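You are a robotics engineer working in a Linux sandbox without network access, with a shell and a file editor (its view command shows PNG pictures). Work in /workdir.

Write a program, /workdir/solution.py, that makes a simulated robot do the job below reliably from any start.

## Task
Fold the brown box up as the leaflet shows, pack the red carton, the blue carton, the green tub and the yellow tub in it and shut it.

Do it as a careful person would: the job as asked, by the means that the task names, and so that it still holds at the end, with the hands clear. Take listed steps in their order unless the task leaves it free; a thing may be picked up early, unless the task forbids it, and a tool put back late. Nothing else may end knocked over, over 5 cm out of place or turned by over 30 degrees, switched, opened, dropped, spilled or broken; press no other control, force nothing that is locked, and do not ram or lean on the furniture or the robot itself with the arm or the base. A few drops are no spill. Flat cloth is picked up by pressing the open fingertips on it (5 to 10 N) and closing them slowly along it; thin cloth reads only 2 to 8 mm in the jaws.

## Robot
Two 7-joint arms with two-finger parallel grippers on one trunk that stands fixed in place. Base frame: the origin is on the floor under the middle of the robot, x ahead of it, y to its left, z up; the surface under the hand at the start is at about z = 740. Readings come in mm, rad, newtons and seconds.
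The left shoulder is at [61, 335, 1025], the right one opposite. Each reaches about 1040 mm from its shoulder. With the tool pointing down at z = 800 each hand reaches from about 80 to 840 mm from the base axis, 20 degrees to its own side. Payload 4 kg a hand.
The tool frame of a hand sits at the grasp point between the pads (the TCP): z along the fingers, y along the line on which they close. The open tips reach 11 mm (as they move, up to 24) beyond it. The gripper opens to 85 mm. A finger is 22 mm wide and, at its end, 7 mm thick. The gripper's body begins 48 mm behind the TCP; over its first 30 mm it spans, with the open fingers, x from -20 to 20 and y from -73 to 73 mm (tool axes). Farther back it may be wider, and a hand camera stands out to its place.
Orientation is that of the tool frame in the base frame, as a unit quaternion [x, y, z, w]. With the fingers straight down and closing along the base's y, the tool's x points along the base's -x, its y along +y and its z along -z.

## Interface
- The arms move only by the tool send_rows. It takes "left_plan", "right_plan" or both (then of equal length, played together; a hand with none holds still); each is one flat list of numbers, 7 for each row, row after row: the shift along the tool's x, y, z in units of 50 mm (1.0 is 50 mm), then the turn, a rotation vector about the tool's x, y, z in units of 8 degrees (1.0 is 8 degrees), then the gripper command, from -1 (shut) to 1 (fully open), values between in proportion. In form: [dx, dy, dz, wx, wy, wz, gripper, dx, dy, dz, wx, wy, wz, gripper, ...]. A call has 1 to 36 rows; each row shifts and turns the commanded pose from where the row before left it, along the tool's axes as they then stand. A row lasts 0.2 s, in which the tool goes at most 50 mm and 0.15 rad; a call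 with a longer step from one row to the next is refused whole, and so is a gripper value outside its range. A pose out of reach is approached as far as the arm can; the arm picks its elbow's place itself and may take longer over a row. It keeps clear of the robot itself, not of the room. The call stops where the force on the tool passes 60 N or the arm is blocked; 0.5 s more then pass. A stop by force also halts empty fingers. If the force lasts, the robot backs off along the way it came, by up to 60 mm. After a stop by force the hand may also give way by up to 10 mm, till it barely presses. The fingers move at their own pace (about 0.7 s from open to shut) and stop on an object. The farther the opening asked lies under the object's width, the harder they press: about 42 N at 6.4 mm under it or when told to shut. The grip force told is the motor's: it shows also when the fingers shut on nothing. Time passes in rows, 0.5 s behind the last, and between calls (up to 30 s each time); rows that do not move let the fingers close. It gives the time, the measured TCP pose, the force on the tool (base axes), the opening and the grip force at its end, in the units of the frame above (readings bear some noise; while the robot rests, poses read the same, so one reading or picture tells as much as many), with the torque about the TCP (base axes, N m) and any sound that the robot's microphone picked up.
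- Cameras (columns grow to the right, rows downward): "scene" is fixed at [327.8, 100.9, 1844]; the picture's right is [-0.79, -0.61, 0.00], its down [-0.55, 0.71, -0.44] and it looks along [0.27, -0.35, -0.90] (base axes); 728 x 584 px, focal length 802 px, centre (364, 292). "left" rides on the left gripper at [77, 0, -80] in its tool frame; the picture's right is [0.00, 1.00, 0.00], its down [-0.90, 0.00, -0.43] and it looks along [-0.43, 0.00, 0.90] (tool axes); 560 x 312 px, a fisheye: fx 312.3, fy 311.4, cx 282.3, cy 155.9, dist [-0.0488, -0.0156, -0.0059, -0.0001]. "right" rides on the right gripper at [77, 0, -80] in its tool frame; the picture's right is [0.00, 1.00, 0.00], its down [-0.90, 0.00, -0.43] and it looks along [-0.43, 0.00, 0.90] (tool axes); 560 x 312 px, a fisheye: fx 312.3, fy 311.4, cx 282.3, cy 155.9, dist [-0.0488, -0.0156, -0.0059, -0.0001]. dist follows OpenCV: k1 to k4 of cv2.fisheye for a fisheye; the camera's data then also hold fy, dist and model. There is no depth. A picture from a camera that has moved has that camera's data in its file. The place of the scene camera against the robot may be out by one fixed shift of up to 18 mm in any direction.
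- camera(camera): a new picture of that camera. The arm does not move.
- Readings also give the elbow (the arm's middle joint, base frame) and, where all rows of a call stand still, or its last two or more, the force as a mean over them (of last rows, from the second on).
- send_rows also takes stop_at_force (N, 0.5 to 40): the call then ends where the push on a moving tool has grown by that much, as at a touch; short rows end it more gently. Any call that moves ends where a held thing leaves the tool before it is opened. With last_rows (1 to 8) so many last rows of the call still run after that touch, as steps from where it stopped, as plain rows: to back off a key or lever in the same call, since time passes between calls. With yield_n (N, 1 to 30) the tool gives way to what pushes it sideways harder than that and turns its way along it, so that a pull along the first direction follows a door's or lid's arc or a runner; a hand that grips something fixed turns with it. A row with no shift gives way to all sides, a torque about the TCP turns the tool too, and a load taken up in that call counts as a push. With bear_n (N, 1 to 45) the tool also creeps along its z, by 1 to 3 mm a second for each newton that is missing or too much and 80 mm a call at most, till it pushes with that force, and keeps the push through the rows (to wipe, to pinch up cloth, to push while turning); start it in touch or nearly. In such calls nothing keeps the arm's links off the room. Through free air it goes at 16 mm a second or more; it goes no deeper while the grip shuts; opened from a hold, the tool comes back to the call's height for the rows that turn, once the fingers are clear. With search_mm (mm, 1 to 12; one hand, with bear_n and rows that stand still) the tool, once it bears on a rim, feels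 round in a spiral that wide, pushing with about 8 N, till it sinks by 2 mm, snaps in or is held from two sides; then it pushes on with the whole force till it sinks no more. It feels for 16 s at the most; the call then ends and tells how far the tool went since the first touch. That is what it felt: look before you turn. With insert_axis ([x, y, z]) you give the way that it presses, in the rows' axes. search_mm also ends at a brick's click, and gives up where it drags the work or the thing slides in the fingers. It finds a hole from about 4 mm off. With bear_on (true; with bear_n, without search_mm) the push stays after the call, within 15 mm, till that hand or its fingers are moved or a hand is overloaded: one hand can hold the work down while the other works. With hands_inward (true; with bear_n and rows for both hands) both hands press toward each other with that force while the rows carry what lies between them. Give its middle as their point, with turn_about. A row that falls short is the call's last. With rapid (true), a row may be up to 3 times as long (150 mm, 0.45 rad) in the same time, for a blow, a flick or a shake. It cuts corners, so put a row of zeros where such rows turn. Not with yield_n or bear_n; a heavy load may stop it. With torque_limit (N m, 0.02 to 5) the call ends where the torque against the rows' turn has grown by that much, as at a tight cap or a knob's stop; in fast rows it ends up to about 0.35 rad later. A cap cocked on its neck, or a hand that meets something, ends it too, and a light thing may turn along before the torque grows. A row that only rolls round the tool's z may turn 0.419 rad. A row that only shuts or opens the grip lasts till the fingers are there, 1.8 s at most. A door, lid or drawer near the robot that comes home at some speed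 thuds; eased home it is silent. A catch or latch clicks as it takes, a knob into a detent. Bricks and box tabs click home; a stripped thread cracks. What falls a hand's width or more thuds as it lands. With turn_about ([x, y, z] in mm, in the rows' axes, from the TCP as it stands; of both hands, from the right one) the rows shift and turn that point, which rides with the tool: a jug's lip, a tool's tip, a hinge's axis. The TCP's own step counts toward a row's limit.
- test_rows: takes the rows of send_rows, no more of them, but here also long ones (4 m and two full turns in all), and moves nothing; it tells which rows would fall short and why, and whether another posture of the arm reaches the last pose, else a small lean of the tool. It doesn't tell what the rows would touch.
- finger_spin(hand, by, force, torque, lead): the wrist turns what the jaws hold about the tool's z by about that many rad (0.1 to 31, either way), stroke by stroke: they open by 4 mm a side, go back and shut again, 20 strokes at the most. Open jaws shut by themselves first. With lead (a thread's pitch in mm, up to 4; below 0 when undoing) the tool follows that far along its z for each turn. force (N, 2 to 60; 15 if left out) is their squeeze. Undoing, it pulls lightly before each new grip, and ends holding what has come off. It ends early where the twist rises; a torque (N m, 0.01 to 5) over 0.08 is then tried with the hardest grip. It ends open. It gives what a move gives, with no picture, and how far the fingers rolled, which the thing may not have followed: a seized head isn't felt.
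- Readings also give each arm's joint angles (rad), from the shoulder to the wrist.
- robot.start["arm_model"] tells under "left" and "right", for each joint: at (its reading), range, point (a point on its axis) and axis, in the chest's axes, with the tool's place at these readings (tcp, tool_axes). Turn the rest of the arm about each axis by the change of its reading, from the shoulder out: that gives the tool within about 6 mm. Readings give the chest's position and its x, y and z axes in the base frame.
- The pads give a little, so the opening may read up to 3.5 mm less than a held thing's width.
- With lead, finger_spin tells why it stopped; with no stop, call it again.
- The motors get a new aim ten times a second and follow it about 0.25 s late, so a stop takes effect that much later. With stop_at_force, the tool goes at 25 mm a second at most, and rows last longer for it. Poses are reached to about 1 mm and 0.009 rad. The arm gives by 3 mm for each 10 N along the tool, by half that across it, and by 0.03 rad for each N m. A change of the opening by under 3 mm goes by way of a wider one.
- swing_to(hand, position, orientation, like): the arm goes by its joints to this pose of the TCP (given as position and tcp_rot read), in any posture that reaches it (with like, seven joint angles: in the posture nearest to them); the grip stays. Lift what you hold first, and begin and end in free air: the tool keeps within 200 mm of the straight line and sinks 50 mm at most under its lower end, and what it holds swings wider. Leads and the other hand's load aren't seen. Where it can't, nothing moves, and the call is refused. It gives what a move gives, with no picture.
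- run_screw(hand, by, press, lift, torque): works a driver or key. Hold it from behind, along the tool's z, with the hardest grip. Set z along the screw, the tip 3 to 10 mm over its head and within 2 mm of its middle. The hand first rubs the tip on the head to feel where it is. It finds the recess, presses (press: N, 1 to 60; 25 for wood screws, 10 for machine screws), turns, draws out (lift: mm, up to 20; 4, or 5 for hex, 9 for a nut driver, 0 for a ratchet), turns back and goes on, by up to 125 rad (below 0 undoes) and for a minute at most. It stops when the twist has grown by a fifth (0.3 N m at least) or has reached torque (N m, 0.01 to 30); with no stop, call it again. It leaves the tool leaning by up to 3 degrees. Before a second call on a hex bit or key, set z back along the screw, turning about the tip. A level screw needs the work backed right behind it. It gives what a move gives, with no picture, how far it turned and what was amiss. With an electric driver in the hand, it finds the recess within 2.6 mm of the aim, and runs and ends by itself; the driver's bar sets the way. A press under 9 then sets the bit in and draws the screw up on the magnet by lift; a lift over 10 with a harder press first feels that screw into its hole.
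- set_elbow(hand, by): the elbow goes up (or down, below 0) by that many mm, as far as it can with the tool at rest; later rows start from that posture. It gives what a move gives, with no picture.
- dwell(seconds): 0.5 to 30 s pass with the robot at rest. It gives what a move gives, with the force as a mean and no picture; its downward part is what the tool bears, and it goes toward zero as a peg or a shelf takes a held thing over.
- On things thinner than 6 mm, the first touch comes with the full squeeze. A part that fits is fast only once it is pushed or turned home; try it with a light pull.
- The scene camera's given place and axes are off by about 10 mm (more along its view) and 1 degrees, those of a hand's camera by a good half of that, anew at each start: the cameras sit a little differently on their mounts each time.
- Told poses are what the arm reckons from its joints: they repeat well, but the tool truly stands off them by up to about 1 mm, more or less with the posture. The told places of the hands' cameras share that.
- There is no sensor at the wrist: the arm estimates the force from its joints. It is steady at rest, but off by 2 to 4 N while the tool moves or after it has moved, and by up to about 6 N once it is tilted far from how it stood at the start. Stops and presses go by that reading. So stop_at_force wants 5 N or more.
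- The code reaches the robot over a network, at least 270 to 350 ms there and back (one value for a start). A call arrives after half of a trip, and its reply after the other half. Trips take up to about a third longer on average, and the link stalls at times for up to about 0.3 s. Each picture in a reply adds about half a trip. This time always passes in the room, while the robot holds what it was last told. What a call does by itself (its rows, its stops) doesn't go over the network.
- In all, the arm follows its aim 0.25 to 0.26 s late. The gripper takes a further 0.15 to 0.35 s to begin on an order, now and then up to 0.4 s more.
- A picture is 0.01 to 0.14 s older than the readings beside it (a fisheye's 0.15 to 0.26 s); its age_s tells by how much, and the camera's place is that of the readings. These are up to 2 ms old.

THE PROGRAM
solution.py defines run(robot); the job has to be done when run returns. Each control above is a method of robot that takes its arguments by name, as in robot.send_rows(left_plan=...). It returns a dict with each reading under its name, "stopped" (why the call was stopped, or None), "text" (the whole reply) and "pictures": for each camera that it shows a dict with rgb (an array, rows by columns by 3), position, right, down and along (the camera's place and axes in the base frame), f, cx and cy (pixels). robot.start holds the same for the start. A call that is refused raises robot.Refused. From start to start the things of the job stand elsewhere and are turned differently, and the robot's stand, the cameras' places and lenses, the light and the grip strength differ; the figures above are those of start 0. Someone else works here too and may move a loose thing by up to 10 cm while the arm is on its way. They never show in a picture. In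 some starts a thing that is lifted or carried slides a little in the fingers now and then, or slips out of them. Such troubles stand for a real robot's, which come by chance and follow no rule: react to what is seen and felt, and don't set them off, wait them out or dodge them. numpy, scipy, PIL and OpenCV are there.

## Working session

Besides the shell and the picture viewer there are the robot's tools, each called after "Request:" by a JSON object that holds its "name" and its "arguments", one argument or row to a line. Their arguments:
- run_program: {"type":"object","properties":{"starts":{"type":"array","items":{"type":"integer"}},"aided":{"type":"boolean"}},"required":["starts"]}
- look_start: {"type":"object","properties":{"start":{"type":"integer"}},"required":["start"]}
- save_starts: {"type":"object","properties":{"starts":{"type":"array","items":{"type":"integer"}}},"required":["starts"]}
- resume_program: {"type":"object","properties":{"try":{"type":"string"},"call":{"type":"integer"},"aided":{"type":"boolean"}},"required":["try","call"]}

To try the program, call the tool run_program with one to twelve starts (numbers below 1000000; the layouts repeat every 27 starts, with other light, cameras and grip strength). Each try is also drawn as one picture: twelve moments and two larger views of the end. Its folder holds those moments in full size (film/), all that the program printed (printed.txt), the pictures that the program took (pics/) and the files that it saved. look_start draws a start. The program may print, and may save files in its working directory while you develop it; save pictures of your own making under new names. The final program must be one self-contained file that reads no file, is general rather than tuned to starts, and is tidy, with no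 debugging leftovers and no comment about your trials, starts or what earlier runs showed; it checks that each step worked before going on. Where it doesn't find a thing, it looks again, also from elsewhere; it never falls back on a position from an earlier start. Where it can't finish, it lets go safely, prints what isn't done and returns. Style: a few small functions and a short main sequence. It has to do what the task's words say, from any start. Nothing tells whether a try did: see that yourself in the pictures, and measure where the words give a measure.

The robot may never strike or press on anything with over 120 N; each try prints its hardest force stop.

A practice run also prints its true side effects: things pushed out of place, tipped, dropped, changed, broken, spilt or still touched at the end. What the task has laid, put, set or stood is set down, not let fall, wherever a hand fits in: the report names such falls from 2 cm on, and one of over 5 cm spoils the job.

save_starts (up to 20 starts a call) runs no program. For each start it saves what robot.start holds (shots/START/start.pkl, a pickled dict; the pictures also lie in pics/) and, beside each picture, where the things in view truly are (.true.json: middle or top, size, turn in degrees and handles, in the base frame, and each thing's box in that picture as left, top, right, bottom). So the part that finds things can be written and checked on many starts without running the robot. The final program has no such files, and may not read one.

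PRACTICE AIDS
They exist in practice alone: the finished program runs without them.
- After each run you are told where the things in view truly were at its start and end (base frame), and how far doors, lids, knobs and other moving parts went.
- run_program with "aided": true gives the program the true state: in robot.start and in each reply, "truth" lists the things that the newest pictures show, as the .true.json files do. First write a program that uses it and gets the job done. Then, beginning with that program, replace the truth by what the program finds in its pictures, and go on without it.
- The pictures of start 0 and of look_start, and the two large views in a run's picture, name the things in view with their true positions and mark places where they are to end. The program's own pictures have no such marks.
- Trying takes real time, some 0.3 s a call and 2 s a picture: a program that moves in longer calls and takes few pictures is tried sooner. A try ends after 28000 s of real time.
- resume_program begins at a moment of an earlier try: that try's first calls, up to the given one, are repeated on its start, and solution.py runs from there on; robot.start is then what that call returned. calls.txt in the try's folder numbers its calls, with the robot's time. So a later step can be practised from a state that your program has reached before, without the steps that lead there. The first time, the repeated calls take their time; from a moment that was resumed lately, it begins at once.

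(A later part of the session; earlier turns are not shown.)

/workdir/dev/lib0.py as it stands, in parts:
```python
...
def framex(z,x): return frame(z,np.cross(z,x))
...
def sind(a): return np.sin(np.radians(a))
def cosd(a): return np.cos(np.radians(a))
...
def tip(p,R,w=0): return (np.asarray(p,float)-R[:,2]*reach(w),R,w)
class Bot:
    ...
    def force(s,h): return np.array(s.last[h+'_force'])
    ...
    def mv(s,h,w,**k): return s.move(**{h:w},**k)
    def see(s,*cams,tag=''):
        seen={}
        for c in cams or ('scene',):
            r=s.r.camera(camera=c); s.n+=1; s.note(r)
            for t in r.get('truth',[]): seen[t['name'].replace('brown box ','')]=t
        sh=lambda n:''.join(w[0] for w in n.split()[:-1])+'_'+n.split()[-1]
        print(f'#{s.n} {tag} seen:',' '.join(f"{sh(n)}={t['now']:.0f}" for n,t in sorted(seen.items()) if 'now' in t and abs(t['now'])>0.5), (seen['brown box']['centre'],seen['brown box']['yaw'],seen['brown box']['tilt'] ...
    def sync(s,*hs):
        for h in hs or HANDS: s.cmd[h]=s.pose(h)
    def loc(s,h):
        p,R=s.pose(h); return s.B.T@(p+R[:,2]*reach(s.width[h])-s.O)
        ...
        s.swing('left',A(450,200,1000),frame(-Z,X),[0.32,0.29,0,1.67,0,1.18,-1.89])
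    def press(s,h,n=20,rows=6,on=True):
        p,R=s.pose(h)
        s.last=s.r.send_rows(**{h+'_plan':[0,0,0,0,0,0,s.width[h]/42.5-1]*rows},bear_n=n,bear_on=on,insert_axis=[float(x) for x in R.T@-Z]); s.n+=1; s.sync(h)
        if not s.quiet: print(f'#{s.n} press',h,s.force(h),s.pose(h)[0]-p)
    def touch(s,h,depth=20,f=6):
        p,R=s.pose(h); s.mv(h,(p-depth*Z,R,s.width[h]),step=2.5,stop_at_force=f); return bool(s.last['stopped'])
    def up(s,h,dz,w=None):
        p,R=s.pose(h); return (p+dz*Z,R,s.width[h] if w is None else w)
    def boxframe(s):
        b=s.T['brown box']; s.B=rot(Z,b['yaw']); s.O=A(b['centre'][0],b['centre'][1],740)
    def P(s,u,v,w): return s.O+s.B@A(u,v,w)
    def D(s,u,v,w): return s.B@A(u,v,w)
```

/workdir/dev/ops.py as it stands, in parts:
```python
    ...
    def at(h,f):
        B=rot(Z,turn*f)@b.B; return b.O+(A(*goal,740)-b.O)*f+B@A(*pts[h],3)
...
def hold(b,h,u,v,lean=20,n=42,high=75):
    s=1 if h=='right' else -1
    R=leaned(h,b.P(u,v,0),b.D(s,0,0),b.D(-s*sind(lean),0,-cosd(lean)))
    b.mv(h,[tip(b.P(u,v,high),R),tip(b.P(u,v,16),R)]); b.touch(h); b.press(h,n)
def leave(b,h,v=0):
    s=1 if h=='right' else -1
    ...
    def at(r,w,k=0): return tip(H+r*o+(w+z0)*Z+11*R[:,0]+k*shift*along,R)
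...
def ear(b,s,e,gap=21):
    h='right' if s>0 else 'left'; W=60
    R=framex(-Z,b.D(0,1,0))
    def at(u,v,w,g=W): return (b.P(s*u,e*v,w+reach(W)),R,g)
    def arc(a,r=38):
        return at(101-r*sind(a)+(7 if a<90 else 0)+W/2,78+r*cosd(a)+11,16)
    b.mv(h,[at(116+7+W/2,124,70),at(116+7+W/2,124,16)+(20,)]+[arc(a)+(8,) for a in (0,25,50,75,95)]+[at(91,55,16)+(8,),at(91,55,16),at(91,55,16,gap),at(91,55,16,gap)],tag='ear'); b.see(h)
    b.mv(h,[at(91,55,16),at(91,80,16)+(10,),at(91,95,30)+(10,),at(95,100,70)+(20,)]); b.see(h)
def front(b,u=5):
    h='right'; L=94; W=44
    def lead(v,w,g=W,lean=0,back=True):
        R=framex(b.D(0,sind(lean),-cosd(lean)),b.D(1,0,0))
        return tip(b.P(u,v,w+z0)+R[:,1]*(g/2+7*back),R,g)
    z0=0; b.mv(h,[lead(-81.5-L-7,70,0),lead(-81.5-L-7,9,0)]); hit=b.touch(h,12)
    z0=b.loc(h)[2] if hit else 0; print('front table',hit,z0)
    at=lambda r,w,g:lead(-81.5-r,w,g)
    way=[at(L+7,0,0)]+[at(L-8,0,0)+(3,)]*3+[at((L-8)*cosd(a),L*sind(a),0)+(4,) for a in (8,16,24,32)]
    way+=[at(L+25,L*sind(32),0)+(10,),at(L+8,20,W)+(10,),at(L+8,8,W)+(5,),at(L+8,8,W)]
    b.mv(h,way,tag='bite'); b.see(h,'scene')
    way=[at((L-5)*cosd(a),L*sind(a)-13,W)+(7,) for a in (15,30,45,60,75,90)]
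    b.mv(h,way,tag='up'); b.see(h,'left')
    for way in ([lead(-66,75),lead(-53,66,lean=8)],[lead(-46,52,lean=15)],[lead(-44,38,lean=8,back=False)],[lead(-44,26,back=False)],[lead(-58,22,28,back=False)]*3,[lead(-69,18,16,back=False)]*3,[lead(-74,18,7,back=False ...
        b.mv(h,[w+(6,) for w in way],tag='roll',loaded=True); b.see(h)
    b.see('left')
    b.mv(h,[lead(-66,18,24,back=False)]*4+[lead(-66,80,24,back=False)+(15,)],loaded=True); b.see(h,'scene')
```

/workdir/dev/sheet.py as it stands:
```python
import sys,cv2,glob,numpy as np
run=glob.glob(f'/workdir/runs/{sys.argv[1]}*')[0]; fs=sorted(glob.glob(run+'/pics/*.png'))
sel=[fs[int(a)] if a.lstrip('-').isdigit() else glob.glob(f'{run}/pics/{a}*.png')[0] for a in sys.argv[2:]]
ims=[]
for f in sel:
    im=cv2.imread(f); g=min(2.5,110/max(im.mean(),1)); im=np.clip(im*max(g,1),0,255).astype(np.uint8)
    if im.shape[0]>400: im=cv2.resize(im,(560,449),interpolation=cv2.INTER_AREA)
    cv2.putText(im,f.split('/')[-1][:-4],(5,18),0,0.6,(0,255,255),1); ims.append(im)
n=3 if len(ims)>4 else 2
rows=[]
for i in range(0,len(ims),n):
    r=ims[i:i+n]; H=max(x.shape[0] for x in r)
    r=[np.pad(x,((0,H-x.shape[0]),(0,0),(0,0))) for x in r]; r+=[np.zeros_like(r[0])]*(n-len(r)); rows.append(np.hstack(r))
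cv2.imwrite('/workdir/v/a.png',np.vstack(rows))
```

View /workdir/v/a.png

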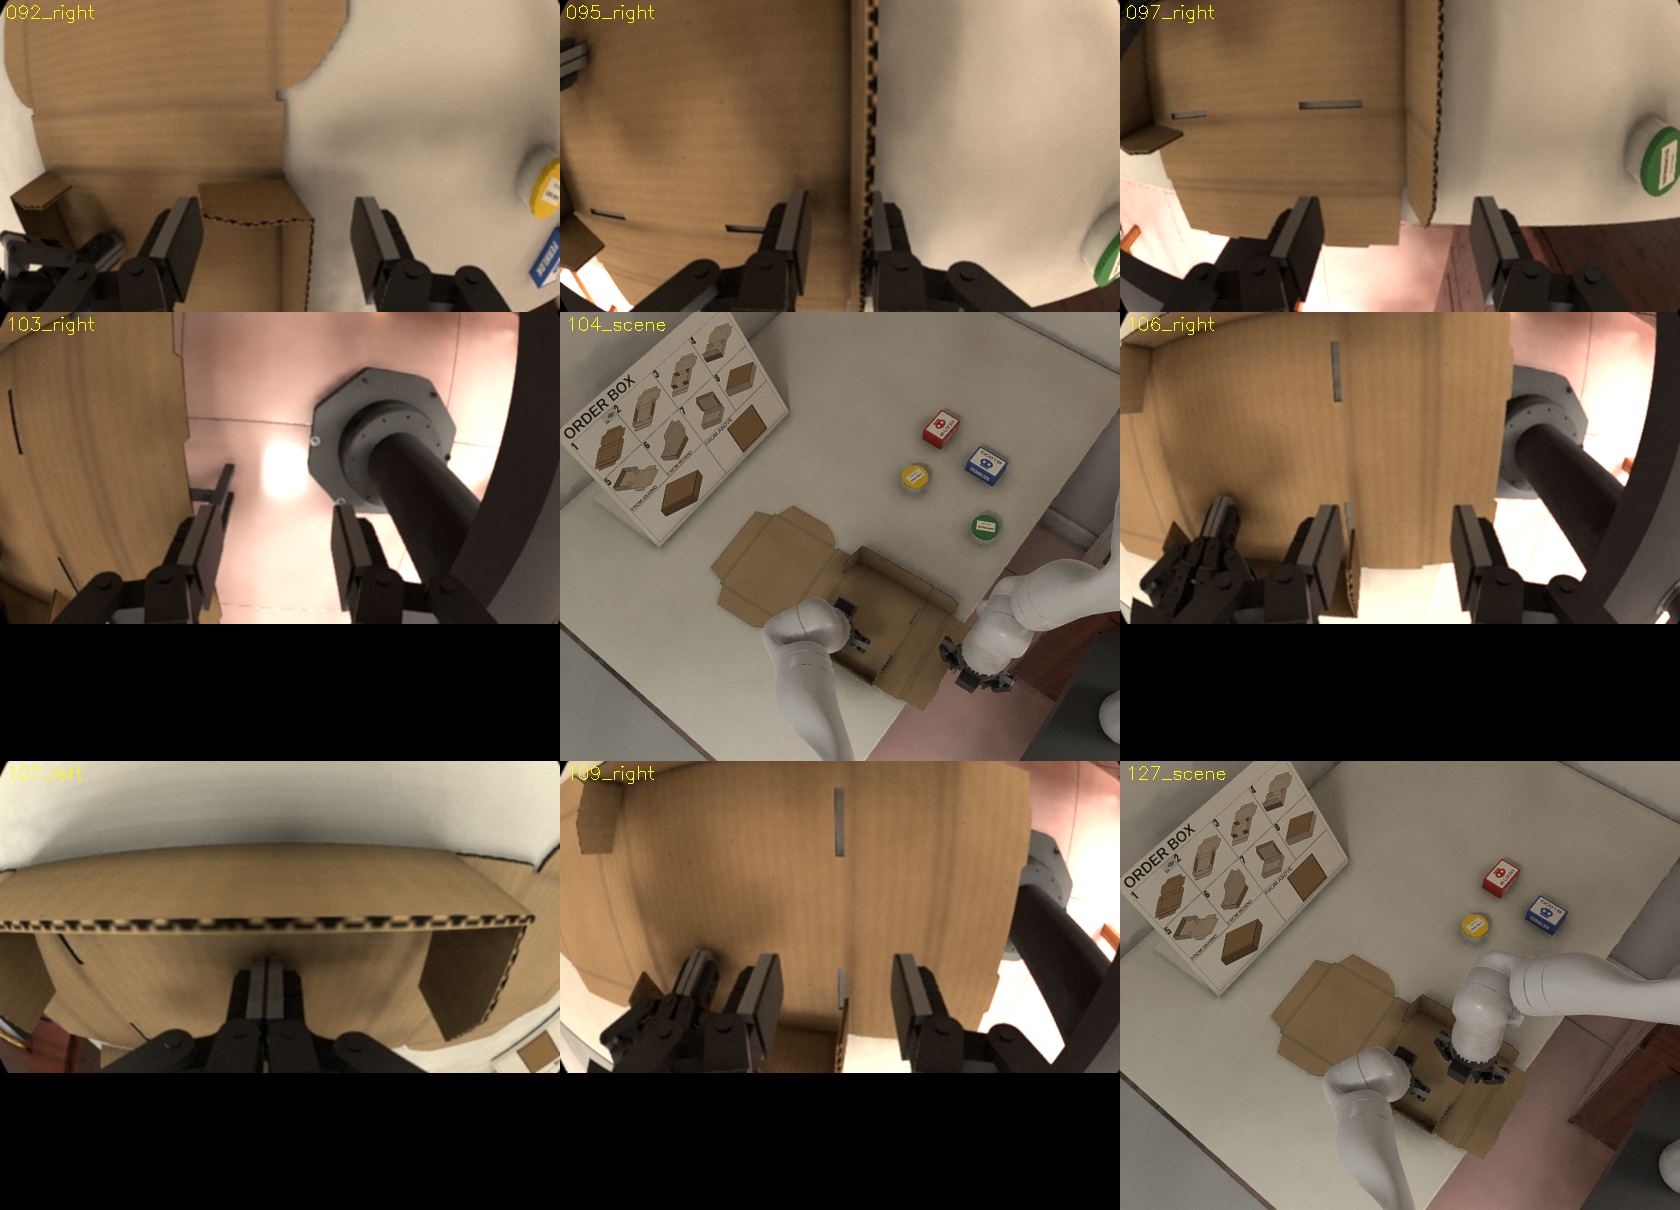

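```bash
cd /workdir/dev; python - <<'EOF'
s=open('ops.py').read()
s=s.replace("at(116+7+W/2,124,70),at(116+7+W/2,124,16)+(20,)","at(128+7+W/2,124,70),at(128+7+W/2,124,16)+(20,)")
s=s.replace("b.touch(h); b.press(h,n)\n","b.touch(h); b.press(h,n); b.press(h,n,shift=b.force(h)*[.8,.8,0]); print('hold',b.force(h))\n")
open('ops.py','w').write(s)
s=open('lib0.py').read()
s=s.replace("def press(s,h,n=20,rows=6,on=True):","def press(s,h,n=20,rows=6,on=True,shift=np.zeros(3)):").replace("[0,0,0,0,0,0,s.width[h]/42.5-1]*rows}","[*map(float,R.T@shift/50/rows),0,0,0,s.width[h]/42.5-1]*rows}")
open('lib0.py','w').write(s)
EOF
cat > e9.py <<'EOF'
def run(robot):
    b=Bot(robot,67); b.quiet=True
    b.see('scene'); b.boxframe(); print(b.force('left'),b.loc('left'))
    b.press('left',42,shift=b.force('left')*[.8,.8,0]); print(b.force('left'),b.loc('left'))
    ear(b,1,-1); b.boxframe()
    h='right'; L=94; R=framex(-Z,b.D(1,0,0))
    def go(r,w,look=True):
        b.mv(h,[tip(b.P(5,-81.5-r-7,w),R)+(4,)]*2,loaded=True)
        print(f'{r:.1f} {w:.1f}',(b.loc(h)+[0,88.5,0])[1:],(b.B.T@b.force(h))[1:],b.force('left'))
        if look: b.see(h)
    b.mv(h,[tip(b.P(5,-190,70),R),tip(b.P(5,-190,5),R)])
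    go(L+4,0); go(L-2,0,False); go(L-8,0)
    for a in (3,6,10,15,20,26,32): go((L-8)*cosd(a),L*sind(a))
    go(L+10,48)
EOF
cat lib0.py ops.py e9.py > ../solution.py
```

```text
(no output)
```

Request:
{"name": "resume_program", "arguments": {
  "try": "016_start0",
  "call": 67,
  "aided": true
}}

```text
start 0: the program ran to its end; ended at 215 s after 28 calls; force stops 0; side effects: ox box is still touched; picture: runs/017_start0/film.png
truly, at the start (base frame, mm): brown box middle [587.0, -235.0, 741.0], turned -82.0 degrees; red carton middle [726.0, 82.0, 756.0], turned -54.0 degrees; brown box inside top [589.0, -235.0, 743.0], turned -82.0 degrees; blue carton middle [640.0, -41.0, 756.0], turned 77.0 degrees; green tub middle [454.0, -489.0, 756.0], turned 27.0 degrees; yellow tub middle [631.0, -500.0, 756.0], turned 78.0 degrees; brown box right front ear middle [499.0, -368.0, 741.0], turned to -0.0 degrees (shut 90.0, open 0.0); brown box right side middle [605.0, -353.0, 741.0], turned to 0.0 degrees (shut 90.0, open 0.0); pivot pin middle [707.0, 462.0, 749.0], turned -90.0 degrees; brown box front wall middle [484.0, -250.0, 741.0], turned to -0.0 degrees (shut 90.0, open 0.0); brown box wall top middle [458.0, -254.0, 741.0], turned to -0.0 degrees (shut 90.0, open 0.0); brown box inner wall middle [433.0, -258.0, 741.0], turned to 0.0 degrees (shut 90.0, open 0.0); ball knob middle [715.0, 392.0, 754.0], turned -90.0 degrees; brown box right back ear middle [707.0, -337.0, 741.0], turned to 0.0 degrees (shut 90.0, open 0.0); red lever middle [775.0, 517.0, 756.0], turned -93.0 degrees; brown box back wall middle [690.0, -220.0, 741.0], turned to -0.0 degrees (shut 90.0, open 0.0)
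truly, at the end (base frame, mm): brown box middle [530.0, -196.0, 741.0], turned -85.0 degrees; red carton middle [660.0, -641.0, 756.0], turned -90.0 degrees; brown box inside top [531.0, -196.0, 743.0], turned -85.0 degrees; blue carton middle [532.0, -621.0, 756.0], turned 0.0 degrees; green tub middle [454.0, -489.0, 756.0], turned 27.0 degrees; yellow tub middle [631.0, -500.0, 756.0], turned 78.0 degrees; brown box left side middle [521.0, -93.0, 763.0], turned to 71.0 degrees (shut 90.0, open 0.0); brown box left back ear middle [601.0, -110.0, 771.0], turned to 88.5 degrees (shut 90.0, open 0.0); brown box inner wall middle [375.0, -210.0, 742.0], turned to -0.6 degrees (shut 90.0, open 0.0); brown box wall top middle [400.0, -208.0, 742.0], turned to -0.5 degrees (shut 90.0, open 0.0); brown box back wall middle [634.0, -187.0, 741.0], turned to 0.2 degrees (shut 90.0, open 0.0); brown box left front ear middle [444.0, -127.0, 772.0], turned to 87.1 degrees (shut 90.0, open 0.0); brown box front wall middle [426.0, -206.0, 742.0], turned to 1.1 degrees (shut 90.0, open 0.0); brown box right front ear middle [456.0, -280.0, 772.0], turned to 85.4 degrees (shut 90.0, open 0.0); brown box right back ear middle [618.0, -268.0, 771.0], turned to 83.4 degrees (shut 90.0, open 0.0); brown box right side middle [539.0, -300.0, 763.0], turned to 71.7 degrees (shut 90.0, open 0.0)
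truly, parts that move: brown box right front ear turns from 90 (shut) to 0 (open) degrees: -0 at the start, -0.5 to 157.3 on the way, 85.4 at the end; brown box right side turns from 90 (shut) to 0 (open) degrees: 0 at the start, 0 to 85.2 on the way, 71.7 at the end; brown box front wall turns from 90 (shut) to 0 (open) degrees: -0 at the start, -0 to 14.4 on the way, 1.1 at the end; brown box wall top turns from 90 (shut) to 0 (open) degrees: -0 at the start, -0.5 to 12.5 on the way, -0.5 at the end; brown box inner wall turns from 90 (shut) to 0 (open) degrees: 0 at the start, -0.6 to 11.3 on the way, -0.6 at the end; brown box right back ear turns from 90 (shut) to 0 (open) degrees: 0 at the start, -0.6 to 155 on the way, 83.4 at the end; brown box back wall turns from 90 (shut) to 0 (open) degrees: -0 at the start, -0 to 0.2 on the way, 0.2 at the end; brown box left back ear turns from 90 (shut) to 0 (open) degrees: 88.5 at the start, 88.5 to 88.5 on the way, 88.5 at the end
#68  seen: lb_ear=88 lf_ear=87 l_side=71 rb_ear=83 r_side=71 ([528.0, -196.0, 741.0], -85.0, 0)
[-8.   8.4 39.8] [-35.8  21.    6.9]
[ 0.9 -1.  39.6] [-35.7  21.    7.2]
#70 t=184.4 ear Fl[ 1  0 41] | r e[ 1.2 -0.3 -0.5] 0d w21 Fr[1 1 0] 
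#71  seen: lb_ear=88 lf_ear=87 l_side=71 rb_ear=83 rf_ear=157 r_side=85 ([529.0, -196.0, 741.0], -85.0, 0)
#73  seen: lb_ear=88 lf_ear=87 l_side=71 rb_ear=83 rf_ear=86 r_side=72 ([529.0, -196.0, 741.0], -85.0, 0)
98.0 0.0 [-97.9  -0.3] [-0.8 -0.6] [ 0.3 -0.3 40.9]
#76  seen: lb_ear=88 lf_ear=87 l_side=71 rb_ear=83 rf_ear=86 r_side=72 ([529.0, -196.0, 741.0], -85.0, 0)
92.0 0.0 [-94.6  -0.3] [-5.   0.1] [ 0.7 -0.4 40.8]
86.0 0.0 [-94.2  -0.2] [-11.4   2.1] [ 0.8 -0.6 40.6]
#79  seen: lb_ear=88 lf_ear=87 l_side=71 rb_ear=83 rf_ear=86 r_side=72 ([529.0, -196.0, 741.0], -85.0, 0)
85.9 4.9 [-93.8   3. ] [-11.2  -0.8] [ 1.2 -0.8 40.9]
#81  seen: f_wall=1 i_wall=1 lb_ear=88 lf_ear=87 l_side=71 rb_ear=83 rf_ear=86 r_side=72 w_top=1 ([529.0, -196.0, 741.0], -85.0, 0)
85.5 9.8 [-92.7   8.6] [-9.7 -0.7] [ 1.8 -0.5 40.6]
#83  seen: f_wall=3 i_wall=2 lb_ear=88 lf_ear=87 l_side=71 rb_ear=83 rf_ear=86 r_side=72 w_top=3 ([529.0, -196.0, 741.0], -85.0, 0)
84.7 16.3 [-92.   15.3] [-9.5  0.2] [ 1.7 -0.6 40.6]
#85  seen: f_wall=5 i_wall=5 lb_ear=88 lf_ear=87 l_side=71 rb_ear=83 rf_ear=86 r_side=72 w_top=5 ([529.0, -196.0, 741.0], -85.0, 0)
83.1 24.3 [-89.3  23.7] [-9.5 -0.1] [ 2.1 -0.6 40.3]
#87  seen: f_wall=7 i_wall=7 lb_ear=88 lf_ear=87 l_side=71 rb_ear=83 rf_ear=86 r_side=72 w_top=8 ([530.0, -196.0, 741.0], -85.0, 0)
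80.8 32.1 [-86.7  31.2] [-8.1  0. ] [ 2.3 -0.5 40.4]
#89  seen: f_wall=10 i_wall=9 lb_ear=88 lf_ear=87 l_side=71 rb_ear=83 rf_ear=86 r_side=72 w_top=10 ([530.0, -196.0, 741.0], -85.0, 0)
77.3 41.2 [-81.6  40.8] [-7.4  0.9] [ 2.3 -0.8 40.4]
#91  seen: f_wall=14 i_wall=11 lb_ear=88 lf_ear=87 l_side=71 rb_ear=83 rf_ear=86 r_side=72 w_top=12 ([530.0, -196.0, 741.0], -85.0, 0)
72.9 49.8 [-71.7  49.9] [-0.4  0.7] [ 2.4 -0.8 40.3]
#93  seen: f_wall=1 i_wall=-1 lb_ear=88 lf_ear=87 l_side=71 rb_ear=83 rf_ear=85 r_side=72 ([530.0, -196.0, 741.0], -85.0, 0)
104.0 48.0 [-103.1   48. ] [ 0.7 -0.5] [ 2.2 -0.5 40.2]
#95  seen: f_wall=1 i_wall=-1 lb_ear=88 lf_ear=87 l_side=71 rb_ear=83 rf_ear=85 r_side=72 ([530.0, -196.0, 741.0], -85.0, 0)
```

```bash
cd /workdir; cat $(ls -d runs/* | tail -1)/printed.txt | sed 's/lb_ear=8. //; s/lf_ear=8. //; s/rb_ear=8. //; s/l_side=7. //'
```

```text
#68  seen: r_side=71 ([528.0, -196.0, 741.0], -85.0, 0)
[-8.   8.4 39.8] [-35.8  21.    6.9]
[ 0.9 -1.  39.6] [-35.7  21.    7.2]
#70 t=184.4 ear Fl[ 1  0 41] | r e[ 1.2 -0.3 -0.5] 0d w21 Fr[1 1 0] 
#71  seen: rf_ear=157 r_side=85 ([529.0, -196.0, 741.0], -85.0, 0)
#73  seen: rf_ear=86 r_side=72 ([529.0, -196.0, 741.0], -85.0, 0)
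98.0 0.0 [-97.9  -0.3] [-0.8 -0.6] [ 0.3 -0.3 40.9]
#76  seen: rf_ear=86 r_side=72 ([529.0, -196.0, 741.0], -85.0, 0)
92.0 0.0 [-94.6  -0.3] [-5.   0.1] [ 0.7 -0.4 40.8]
86.0 0.0 [-94.2  -0.2] [-11.4   2.1] [ 0.8 -0.6 40.6]
#79  seen: rf_ear=86 r_side=72 ([529.0, -196.0, 741.0], -85.0, 0)
85.9 4.9 [-93.8   3. ] [-11.2  -0.8] [ 1.2 -0.8 40.9]
#81  seen: f_wall=1 i_wall=1 rf_ear=86 r_side=72 w_top=1 ([529.0, -196.0, 741.0], -85.0, 0)
85.5 9.8 [-92.7   8.6] [-9.7 -0.7] [ 1.8 -0.5 40.6]
#83  seen: f_wall=3 i_wall=2 rf_ear=86 r_side=72 w_top=3 ([529.0, -196.0, 741.0], -85.0, 0)
84.7 16.3 [-92.   15.3] [-9.5  0.2] [ 1.7 -0.6 40.6]
#85  seen: f_wall=5 i_wall=5 rf_ear=86 r_side=72 w_top=5 ([529.0, -196.0, 741.0], -85.0, 0)
83.1 24.3 [-89.3  23.7] [-9.5 -0.1] [ 2.1 -0.6 40.3]
#87  seen: f_wall=7 i_wall=7 rf_ear=86 r_side=72 w_top=8 ([530.0, -196.0, 741.0], -85.0, 0)
80.8 32.1 [-86.7  31.2] [-8.1  0. ] [ 2.3 -0.5 40.4]
#89  seen: f_wall=10 i_wall=9 rf_ear=86 r_side=72 w_top=10 ([530.0, -196.0, 741.0], -85.0, 0)
77.3 41.2 [-81.6  40.8] [-7.4  0.9] [ 2.3 -0.8 40.4]
#91  seen: f_wall=14 i_wall=11 rf_ear=86 r_side=72 w_top=12 ([530.0, -196.0, 741.0], -85.0, 0)
72.9 49.8 [-71.7  49.9] [-0.4  0.7] [ 2.4 -0.8 40.3]
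#93  seen: f_wall=1 i_wall=-1 rf_ear=85 r_side=72 ([530.0, -196.0, 741.0], -85.0, 0)
104.0 48.0 [-103.1   48. ] [ 0.7 -0.5] [ 2.2 -0.5 40.2]
#95  seen: f_wall=1 i_wall=-1 rf_ear=85 r_side=72 ([530.0, -196.0, 741.0], -85.0, 0)
```

```bash
cd /workdir/dev; python - <<'EOF'
s=open('ops.py').read()
i=s.index("    way=[at(L+7,0,0)]"); j=s.index("    b.mv(h,way,tag='up')")
s=s[:i]+'''    way=[at(L+7,0,0)]+[at(L-13,0,0)+(3,)]*3+[at(45+36*cosd(a),43*sind(a),0)+(2.5,) for a in (10,20,30,40,50,50)]
    b.mv(h,way,tag='bite'); b.see(h)
    way=[at(L+5,33,0)+(10,),at(L+5,0,0)+(10,)]
    b.mv(h,way,loaded=True); b.see(h)
    way=[at((L-11)*cosd(a),L*sind(a)-6,0)+(5,) for a in (6,15,30)]
    b.mv(h,way,tag='bite2'); b.see(h)
    way=[at((L-11)*cosd(a),L*sind(a)-10,0)+(5,) for a in (45,60)]
    b.mv(h,way,tag='bite2',loaded=True); b.see(h)
    way=[at(L+15,70,0)+(15,),at(L+8,20,W)+(10,),at(L+8,8,W)+(5,),at(L+8,8,W)]
    b.mv(h,way,loaded=True); b.see(h)
    way=[at((L-8)*cosd(a),L*sind(a)-18,W)+(7,) for a in (20,30,45,60,75,90)]
'''+s[j:]
s=s.replace("at(L+7,0,0)]+[at(L-13","at(L+7,0,0)]+[at(L-13")
open('ops.py','w').write(s)
s=open('lib0.py').read()
s=s.replace('''if 'now' in t and abs(t['now'])>0.5)''','''if 'now' in t and abs(t['now']-s.shown.get(n,0))>1.5)''').replace("s.T={};","s.T={}; s.shown={};")
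s=s.replace("    def sync(s,*hs):","        for n,t in seen.items():\n            if 'now' in t and abs(t['now']-s.shown.get(n,0))>1.5: s.shown[n]=t['now']\n    def sync(s,*hs):")
open('lib0.py','w').write(s)
EOF
cat > e9.py <<'EOF'
def run(robot):
    b=Bot(robot,67); b.quiet=True
    b.see('scene'); b.boxframe()
    b.press('left',42,shift=b.force('left')*[.8,.8,0])
    ear(b,1,-1); b.boxframe()
    front(b)
EOF
cat lib0.py ops.py e9.py > ../solution.py
```

```text
(no output)
```

Request:
{"name": "resume_program", "arguments": {
  "try": "016_start0",
  "call": 67,
  "aided": true
}}

```text
start 0: the program ran to its end; ended at 250 s after 39 calls; force stops 0; side effects: ox box is still touched; ox box inner is still touched; picture: runs/018_start0/film.png
truly, at the start (base frame, mm): brown box middle [587.0, -235.0, 741.0], turned -82.0 degrees; red carton middle [726.0, 82.0, 756.0], turned -54.0 degrees; brown box inside top [589.0, -235.0, 743.0], turned -82.0 degrees; blue carton middle [640.0, -41.0, 756.0], turned 77.0 degrees; green tub middle [454.0, -489.0, 756.0], turned 27.0 degrees; yellow tub middle [631.0, -500.0, 756.0], turned 78.0 degrees; brown box right front ear middle [499.0, -368.0, 741.0], turned to -0.0 degrees (shut 90.0, open 0.0); brown box right side middle [605.0, -353.0, 741.0], turned to 0.0 degrees (shut 90.0, open 0.0); pivot pin middle [707.0, 462.0, 749.0], turned -90.0 degrees; brown box front wall middle [484.0, -250.0, 741.0], turned to -0.0 degrees (shut 90.0, open 0.0); brown box wall top middle [458.0, -254.0, 741.0], turned to -0.0 degrees (shut 90.0, open 0.0); brown box inner wall middle [433.0, -258.0, 741.0], turned to 0.0 degrees (shut 90.0, open 0.0); ball knob middle [715.0, 392.0, 754.0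], turned -90.0 degrees; brown box right back ear middle [707.0, -337.0, 741.0], turned to 0.0 degrees (shut 90.0, open 0.0); red lever middle [775.0, 517.0, 756.0], turned -93.0 degrees; brown box back wall middle [690.0, -220.0, 741.0], turned to -0.0 degrees (shut 90.0, open 0.0)
truly, at the end (base frame, mm): brown box middle [532.0, -196.0, 741.0], turned -84.0 degrees; red carton middle [660.0, -641.0, 756.0], turned -90.0 degrees; brown box inside top [534.0, -196.0, 743.0], turned -84.0 degrees; blue carton middle [532.0, -621.0, 756.0], turned 0.0 degrees; yellow tub middle [631.0, -500.0, 756.0], turned 78.0 degrees; brown box inner wall middle [465.0, -203.0, 802.0], turned to 58.5 degrees (shut 90.0, open 0.0); brown box wall top middle [445.0, -205.0, 790.0], turned to 15.0 degrees (shut 90.0, open 0.0); brown box front wall middle [448.0, -205.0, 764.0], turned to 81.6 degrees (shut 90.0, open 0.0); brown box left side middle [522.0, -93.0, 763.0], turned to 73.4 degrees (shut 90.0, open 0.0); brown box left back ear middle [603.0, -110.0, 770.0], turned to 88.4 degrees (shut 90.0, open 0.0); brown box right front ear middle [461.0, -279.0, 771.0], turned to 86.8 degrees (shut 90.0, open 0.0); brown box left front ear middle [445.0, -129.0, 771.0], turned to 87.0 degrees (shut 90.0, open 0.0); brown box back wall middle [636.0, -185.0, 742.0], turned to 0.4 degrees (shut 90.0, open 0.0); brown box right back ear middle [621.0, -266.0, 770.0], turned to 83.4 degrees (shut 90.0, open 0.0); brown box right side middle [543.0, -298.0, 763.0], turned to 73.5 degrees (shut 90.0, open 0.0); brown box lid middle [735.0, -175.0, 742.0], turned to -0.4 degrees (shut 90.0, open 0.0)
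truly, parts that move: brown box right front ear turns from 90 (shut) to 0 (open) degrees: -0 at the start, -0 to 157.2 on the way, 86.8 at the end; brown box right side turns from 90 (shut) to 0 (open) degrees: 0 at the start, 0 to 84.6 on the way, 73.5 at the end; brown box front wall turns from 90 (shut) to 0 (open) degrees: -0 at the start, -0.1 to 94.7 on the way, 81.6 at the end; brown box wall top turns from 90 (shut) to 0 (open) degrees: -0 at the start, -0 to 23.6 on the way, 15 at the end; brown box inner wall turns from 90 (shut) to 0 (open) degrees: 0 at the start, 0 to 74.1 on the way, 58.5 at the end; brown box right back ear turns from 90 (shut) to 0 (open) degrees: 0 at the start, 0 to 83.4 on the way, 83.4 at the end; brown box back wall turns from 90 (shut) to 0 (open) degrees: -0 at the start, -0 to 0.4 on the way, 0.4 at the end; brown box left side turns from 90 (shut) to 0 (open) degrees: 71 at the start, 71 to 75.3 on the way, 73.4 at the end
#68  seen: lb_ear=88 lf_ear=87 l_side=71 rb_ear=83 r_side=71 ([528.0, -196.0, 741.0], -85.0, 0)
#70 t=184.4 ear Fl[ 1  0 41] | r e[ 0.9 -0.3 -0.3] 0d w21 Fr[0 1 0] 
#71  seen: rf_ear=157 r_side=85 ([529.0, -196.0, 741.0], -85.0, 0)
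#73  seen: rf_ear=85 r_side=72 ([529.0, -196.0, 741.0], -85.0, 0)
front table False 0
#76 t=200.2 bite Fl[ 4 -1 40] | r e[-8.1 -2.1  0.5] 1d w0 Fr[-13  -3   8] 
#77  seen: i_wall=31 w_top=18 ([531.0, -196.0, 741.0], -85.0, 0)
#79  seen: i_wall=11 w_top=4 ([531.0, -196.0, 741.0], -85.0, 0)
#80 t=207.5 bite2 Fl[ 4  0 41] | r e[-1.7 -0.7 -1.1] 0d w0 Fr[-5 -1  0] 
#81  seen: f_wall=13 i_wall=32 w_top=18 ([533.0, -196.0, 741.0], -84.0, 0)
#82 t=210.8 bite2 Fl[ 4 -1 41] | r e[ 0.2  0.1 -1. ] 0d w0 Fr[-3 -1  1] 
#83  seen: f_wall=45 i_wall=26 w_top=16 ([533.0, -196.0, 741.0], -84.0, 0)
#85  seen: f_wall=19 i_wall=14 w_top=6 ([532.0, -196.0, 741.0], -84.0, 0)
#86 t=220.9 up Fl[ 5  0 41] | r e[ 0.4  0.3 -0.2] 0d w44 Fr[-2  2  0] 
#88  seen: f_wall=78 i_wall=22 w_top=13 ([532.0, -196.0, 741.0], -84.0, 0)
#89 t=223.9 roll Fl[ 5 -1 41] | r e[2.  0.5 3.7] 1d w45 Fr[-3  0  7] 
#90  seen: f_wall=94 i_wall=26 lf_ear=101 rf_ear=101 w_top=16 ([532.0, -196.0, 741.0], -84.0, 0)
#91 t=225.9 roll Fl[ 5 -1 40] | r e[2.1 0.9 4.8] 1d w47 Fr[0 1 7] 
#92  seen: i_wall=34 w_top=20 ([532.0, -196.0, 741.0], -84.0, 0)
#93 t=228.3 roll Fl[ 5 -1 40] | r e[1.5 1.1 3.2] 1d w49 Fr[0 1 6] 
#94  seen:  ([532.0, -196.0, 741.0], -84.0, 0)
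#95 t=230.0 roll Fl[ 4  0 41] | r e[2.5 1.1 4.4] 1d w49 Fr[1 0 8] 
#96  seen: i_wall=42 lf_ear=107 l_side=74 rf_ear=107 r_side=74 w_top=24 ([532.0, -196.0, 741.0], -84.0, 0)
#97 t=232.1 roll Fl[ 4  0 41] | r e[1.7 1.1 4.8] 0d w39 Fr[-1  0 11] 
#98  seen: f_wall=87 i_wall=64 lf_ear=96 rf_ear=95 w_top=14 ([532.0, -196.0, 741.0], -84.0, 0)
#99 t=234.0 roll Fl[ 4  0 40] | r e[3.1 1.1 7.7] 0d w38 Fr[ 0 -1 18] 
#100  seen: f_wall=83 i_wall=70 lf_ear=90 rf_ear=90 ([532.0, -196.0, 741.0], -84.0, 0)
#101 t=240.6 roll Fl[ 4  0 40] | r e[1.  0.7 6.9] 0d w38 Fr[-2  0 16] 
#102  seen: f_wall=80 i_wall=74 lf_ear=86 rf_ear=86 w_top=12 ([532.0, -196.0, 741.0], -84.0, 0)
#103  seen:  ([532.0, -196.0, 741.0], -84.0, 0)
#104 t=249.3  Fl[ 3  1 41] | r e[  0.6   0.4 -19.9] 0d w25 Fr[0 2 2] stopped in row 9 (right hand): the held thing left the tool; the commanded pose is now the measured one
#106  seen: i_wall=58 w_top=15 ([532.0, -196.0, 741.0], -84.0, 0)
```

```bash
cd /workdir; python dev/sheet.py 018 -14 -13 -12 -11 -10 -9 -8 -7 -6 -5 -4 -1
```

```text
(no output)
```

View /workdir/v/a.png

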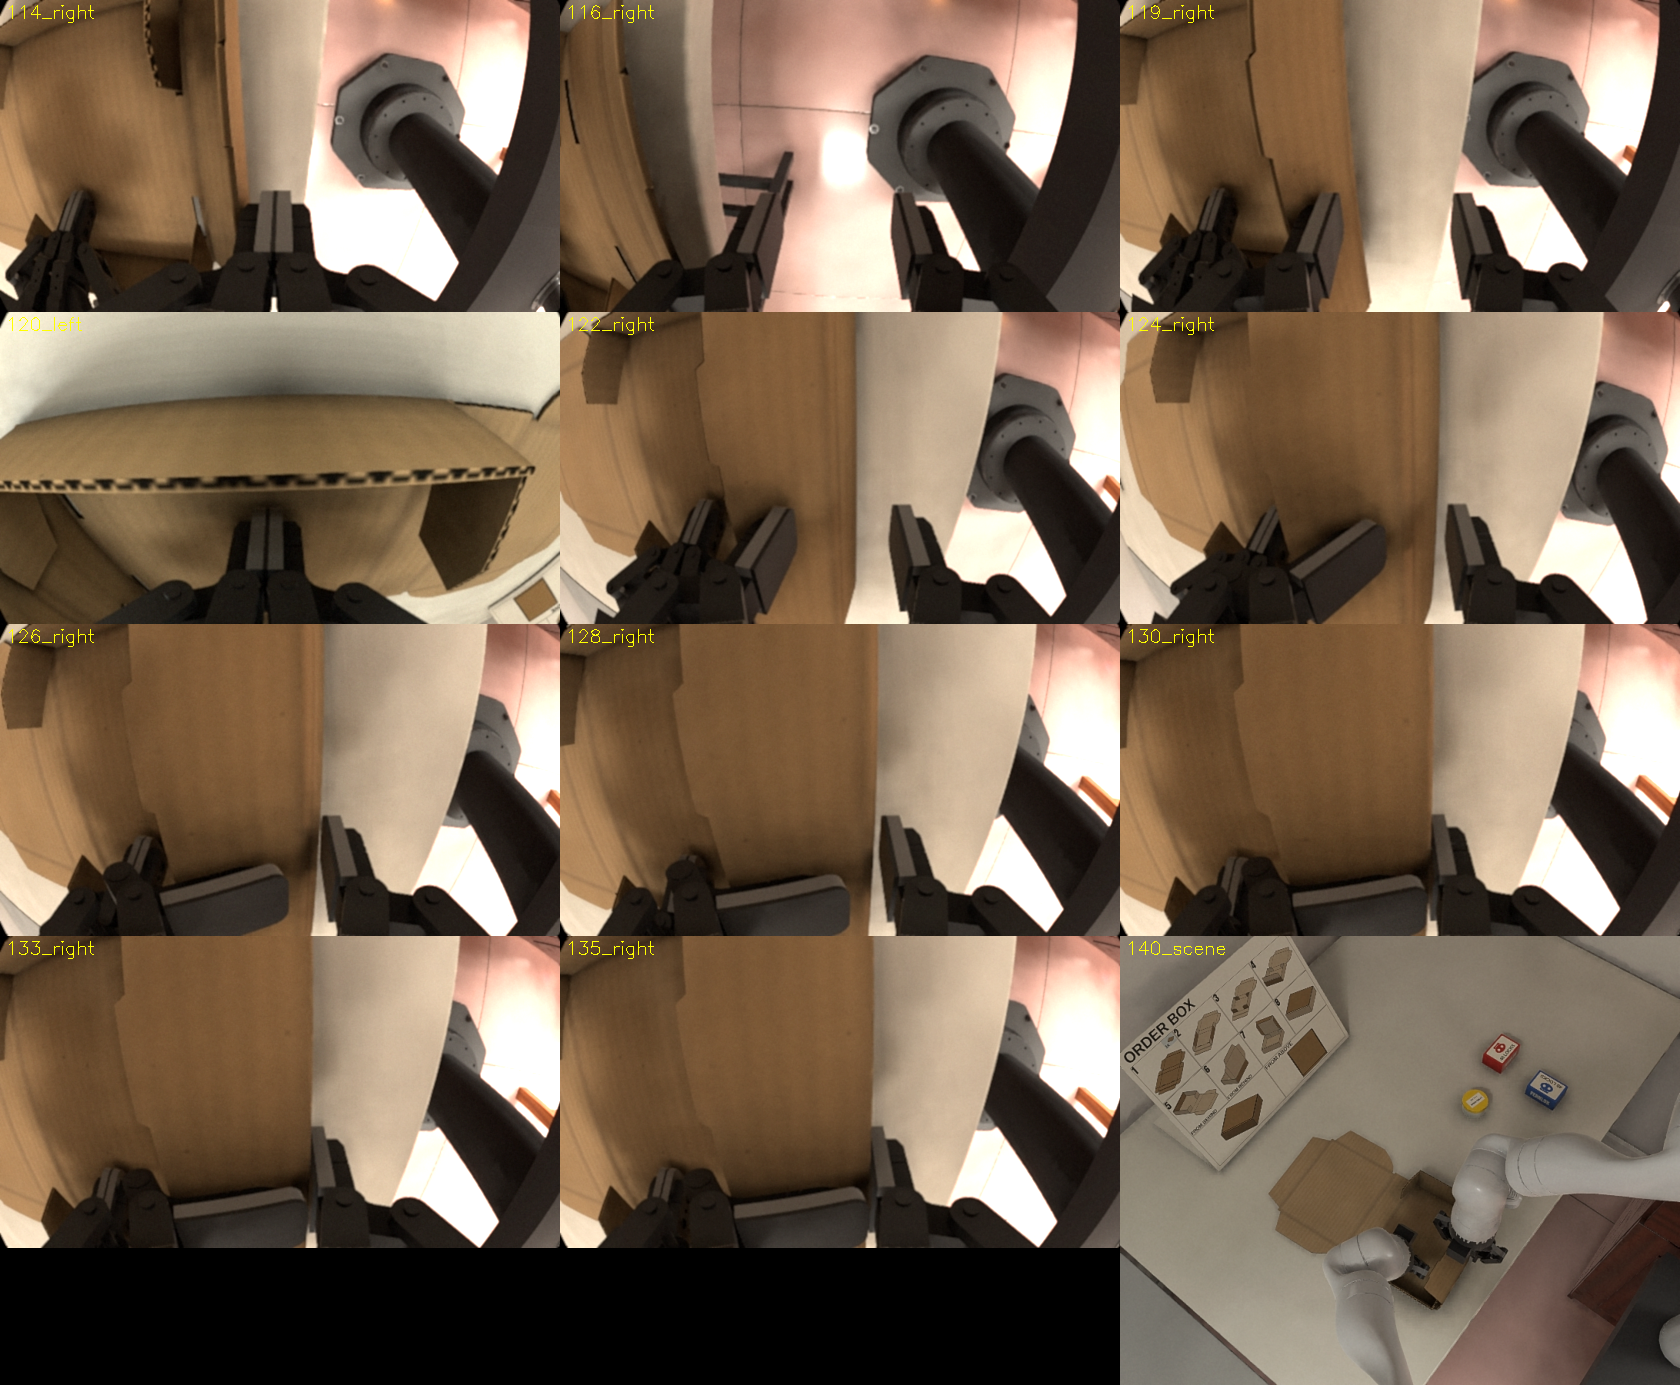

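```bash
cd /workdir/dev; python - <<'EOF'
s=open('ops.py').read()
i=s.index("def front(")
s=s[:i]+'''def front(b):
    h='right'; L=94; R=framex(-Z,b.D(1,0,0)); R2=framex(b.D(-sind(10),0,-cosd(10)),b.D(1,0,0))
    lead=lambda v,w,u=15,R=R:tip(b.P(u,v-7,w+z0),R)
    z0=0; b.mv(h,[lead(-81.5-L-7,70),lead(-81.5-L-7,9)]); hit=b.touch(h,12)
    z0=b.loc(h)[2] if hit else 0; print('front table',hit,z0)
    at=lambda r,w,**k:lead(-81.5-r,w,**k)
    way=[at(L+7,0)]+[at(L-12,0)+(3,)]*3+[at(45+37*cosd(a),46*sind(a))+(2.5,) for a in (10,20,30,40,48)]
    way+=[at(L+3,33)+(10,),at(L+5,0)+(10,)]
    way+=[at((L-11)*cosd(a),L*sind(a)-d)+(6,) for a,d in ((6,6),(15,6),(30,7),(45,12),(60,16))]
    way+=[at(22,68,u=30,R=R2)+(8,),at(0,72,u=40,R=R2)+(8,)]
    b.mv(h,way,tag='up'); b.see(h)
    for v,w in ((-62,72),(-48,60),(-44,48),(-45,40),(-47,33)):
        b.mv(h,[lead(v,w,55,R2)+(6,)]*2,tag='roll',loaded=True); b.see(h)
    b.see('left')
def pinch(b):
    h='left'; R=framex(b.D(sind(15),0,-cosd(15)),b.D(-1,0,0))
    at=lambda v,w,g:tip(b.P(-35,v,w),R,g)
    b.mv(h,[b.up(h,4)+(2,),b.up(h,70),at(-70,75,50),at(-70,50,50)],tag='over'); b.see('right',h)
    for v,w,g in ((-70,36,50),(-73,28,40),(-75,22,28)):
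        b.mv(h,[at(v,w,g)+(4,)]*3,tag='pinch',loaded=True); b.see(h)
    b.mv('right',[b.up('right',50)+(12,),tip(b.P(150,-50,90),framex(-Z,b.D(1,0,0)))],tag='away'); b.see(h,'right')
    for v,w,g in ((-77,18,16),(-78,16,9),(-78,16,0),(-78,10,0)):
        b.mv(h,[at(v,w,g)+(4,)]*4,tag='pinch',loaded=True); b.see(h)
    b.mv(h,[at(-78,14,30)]*4,loaded=True,tag='open'); b.mv(h,[at(-78,80,30)+(15,)]); b.see(h,'right','scene')
'''
open('ops.py','w').write(s)
EOF
cat > e9.py <<'EOF'
def run(robot):
    b=Bot(robot,67); b.quiet=True
    b.see('scene'); b.boxframe()
    b.press('left',42,shift=b.force('left')*[.8,.8,0])
    ear(b,1,-1); b.boxframe()
    front(b); b.boxframe(); pinch(b)
EOF
cat lib0.py ops.py e9.py > ../solution.py
```

```text
(no output)
```

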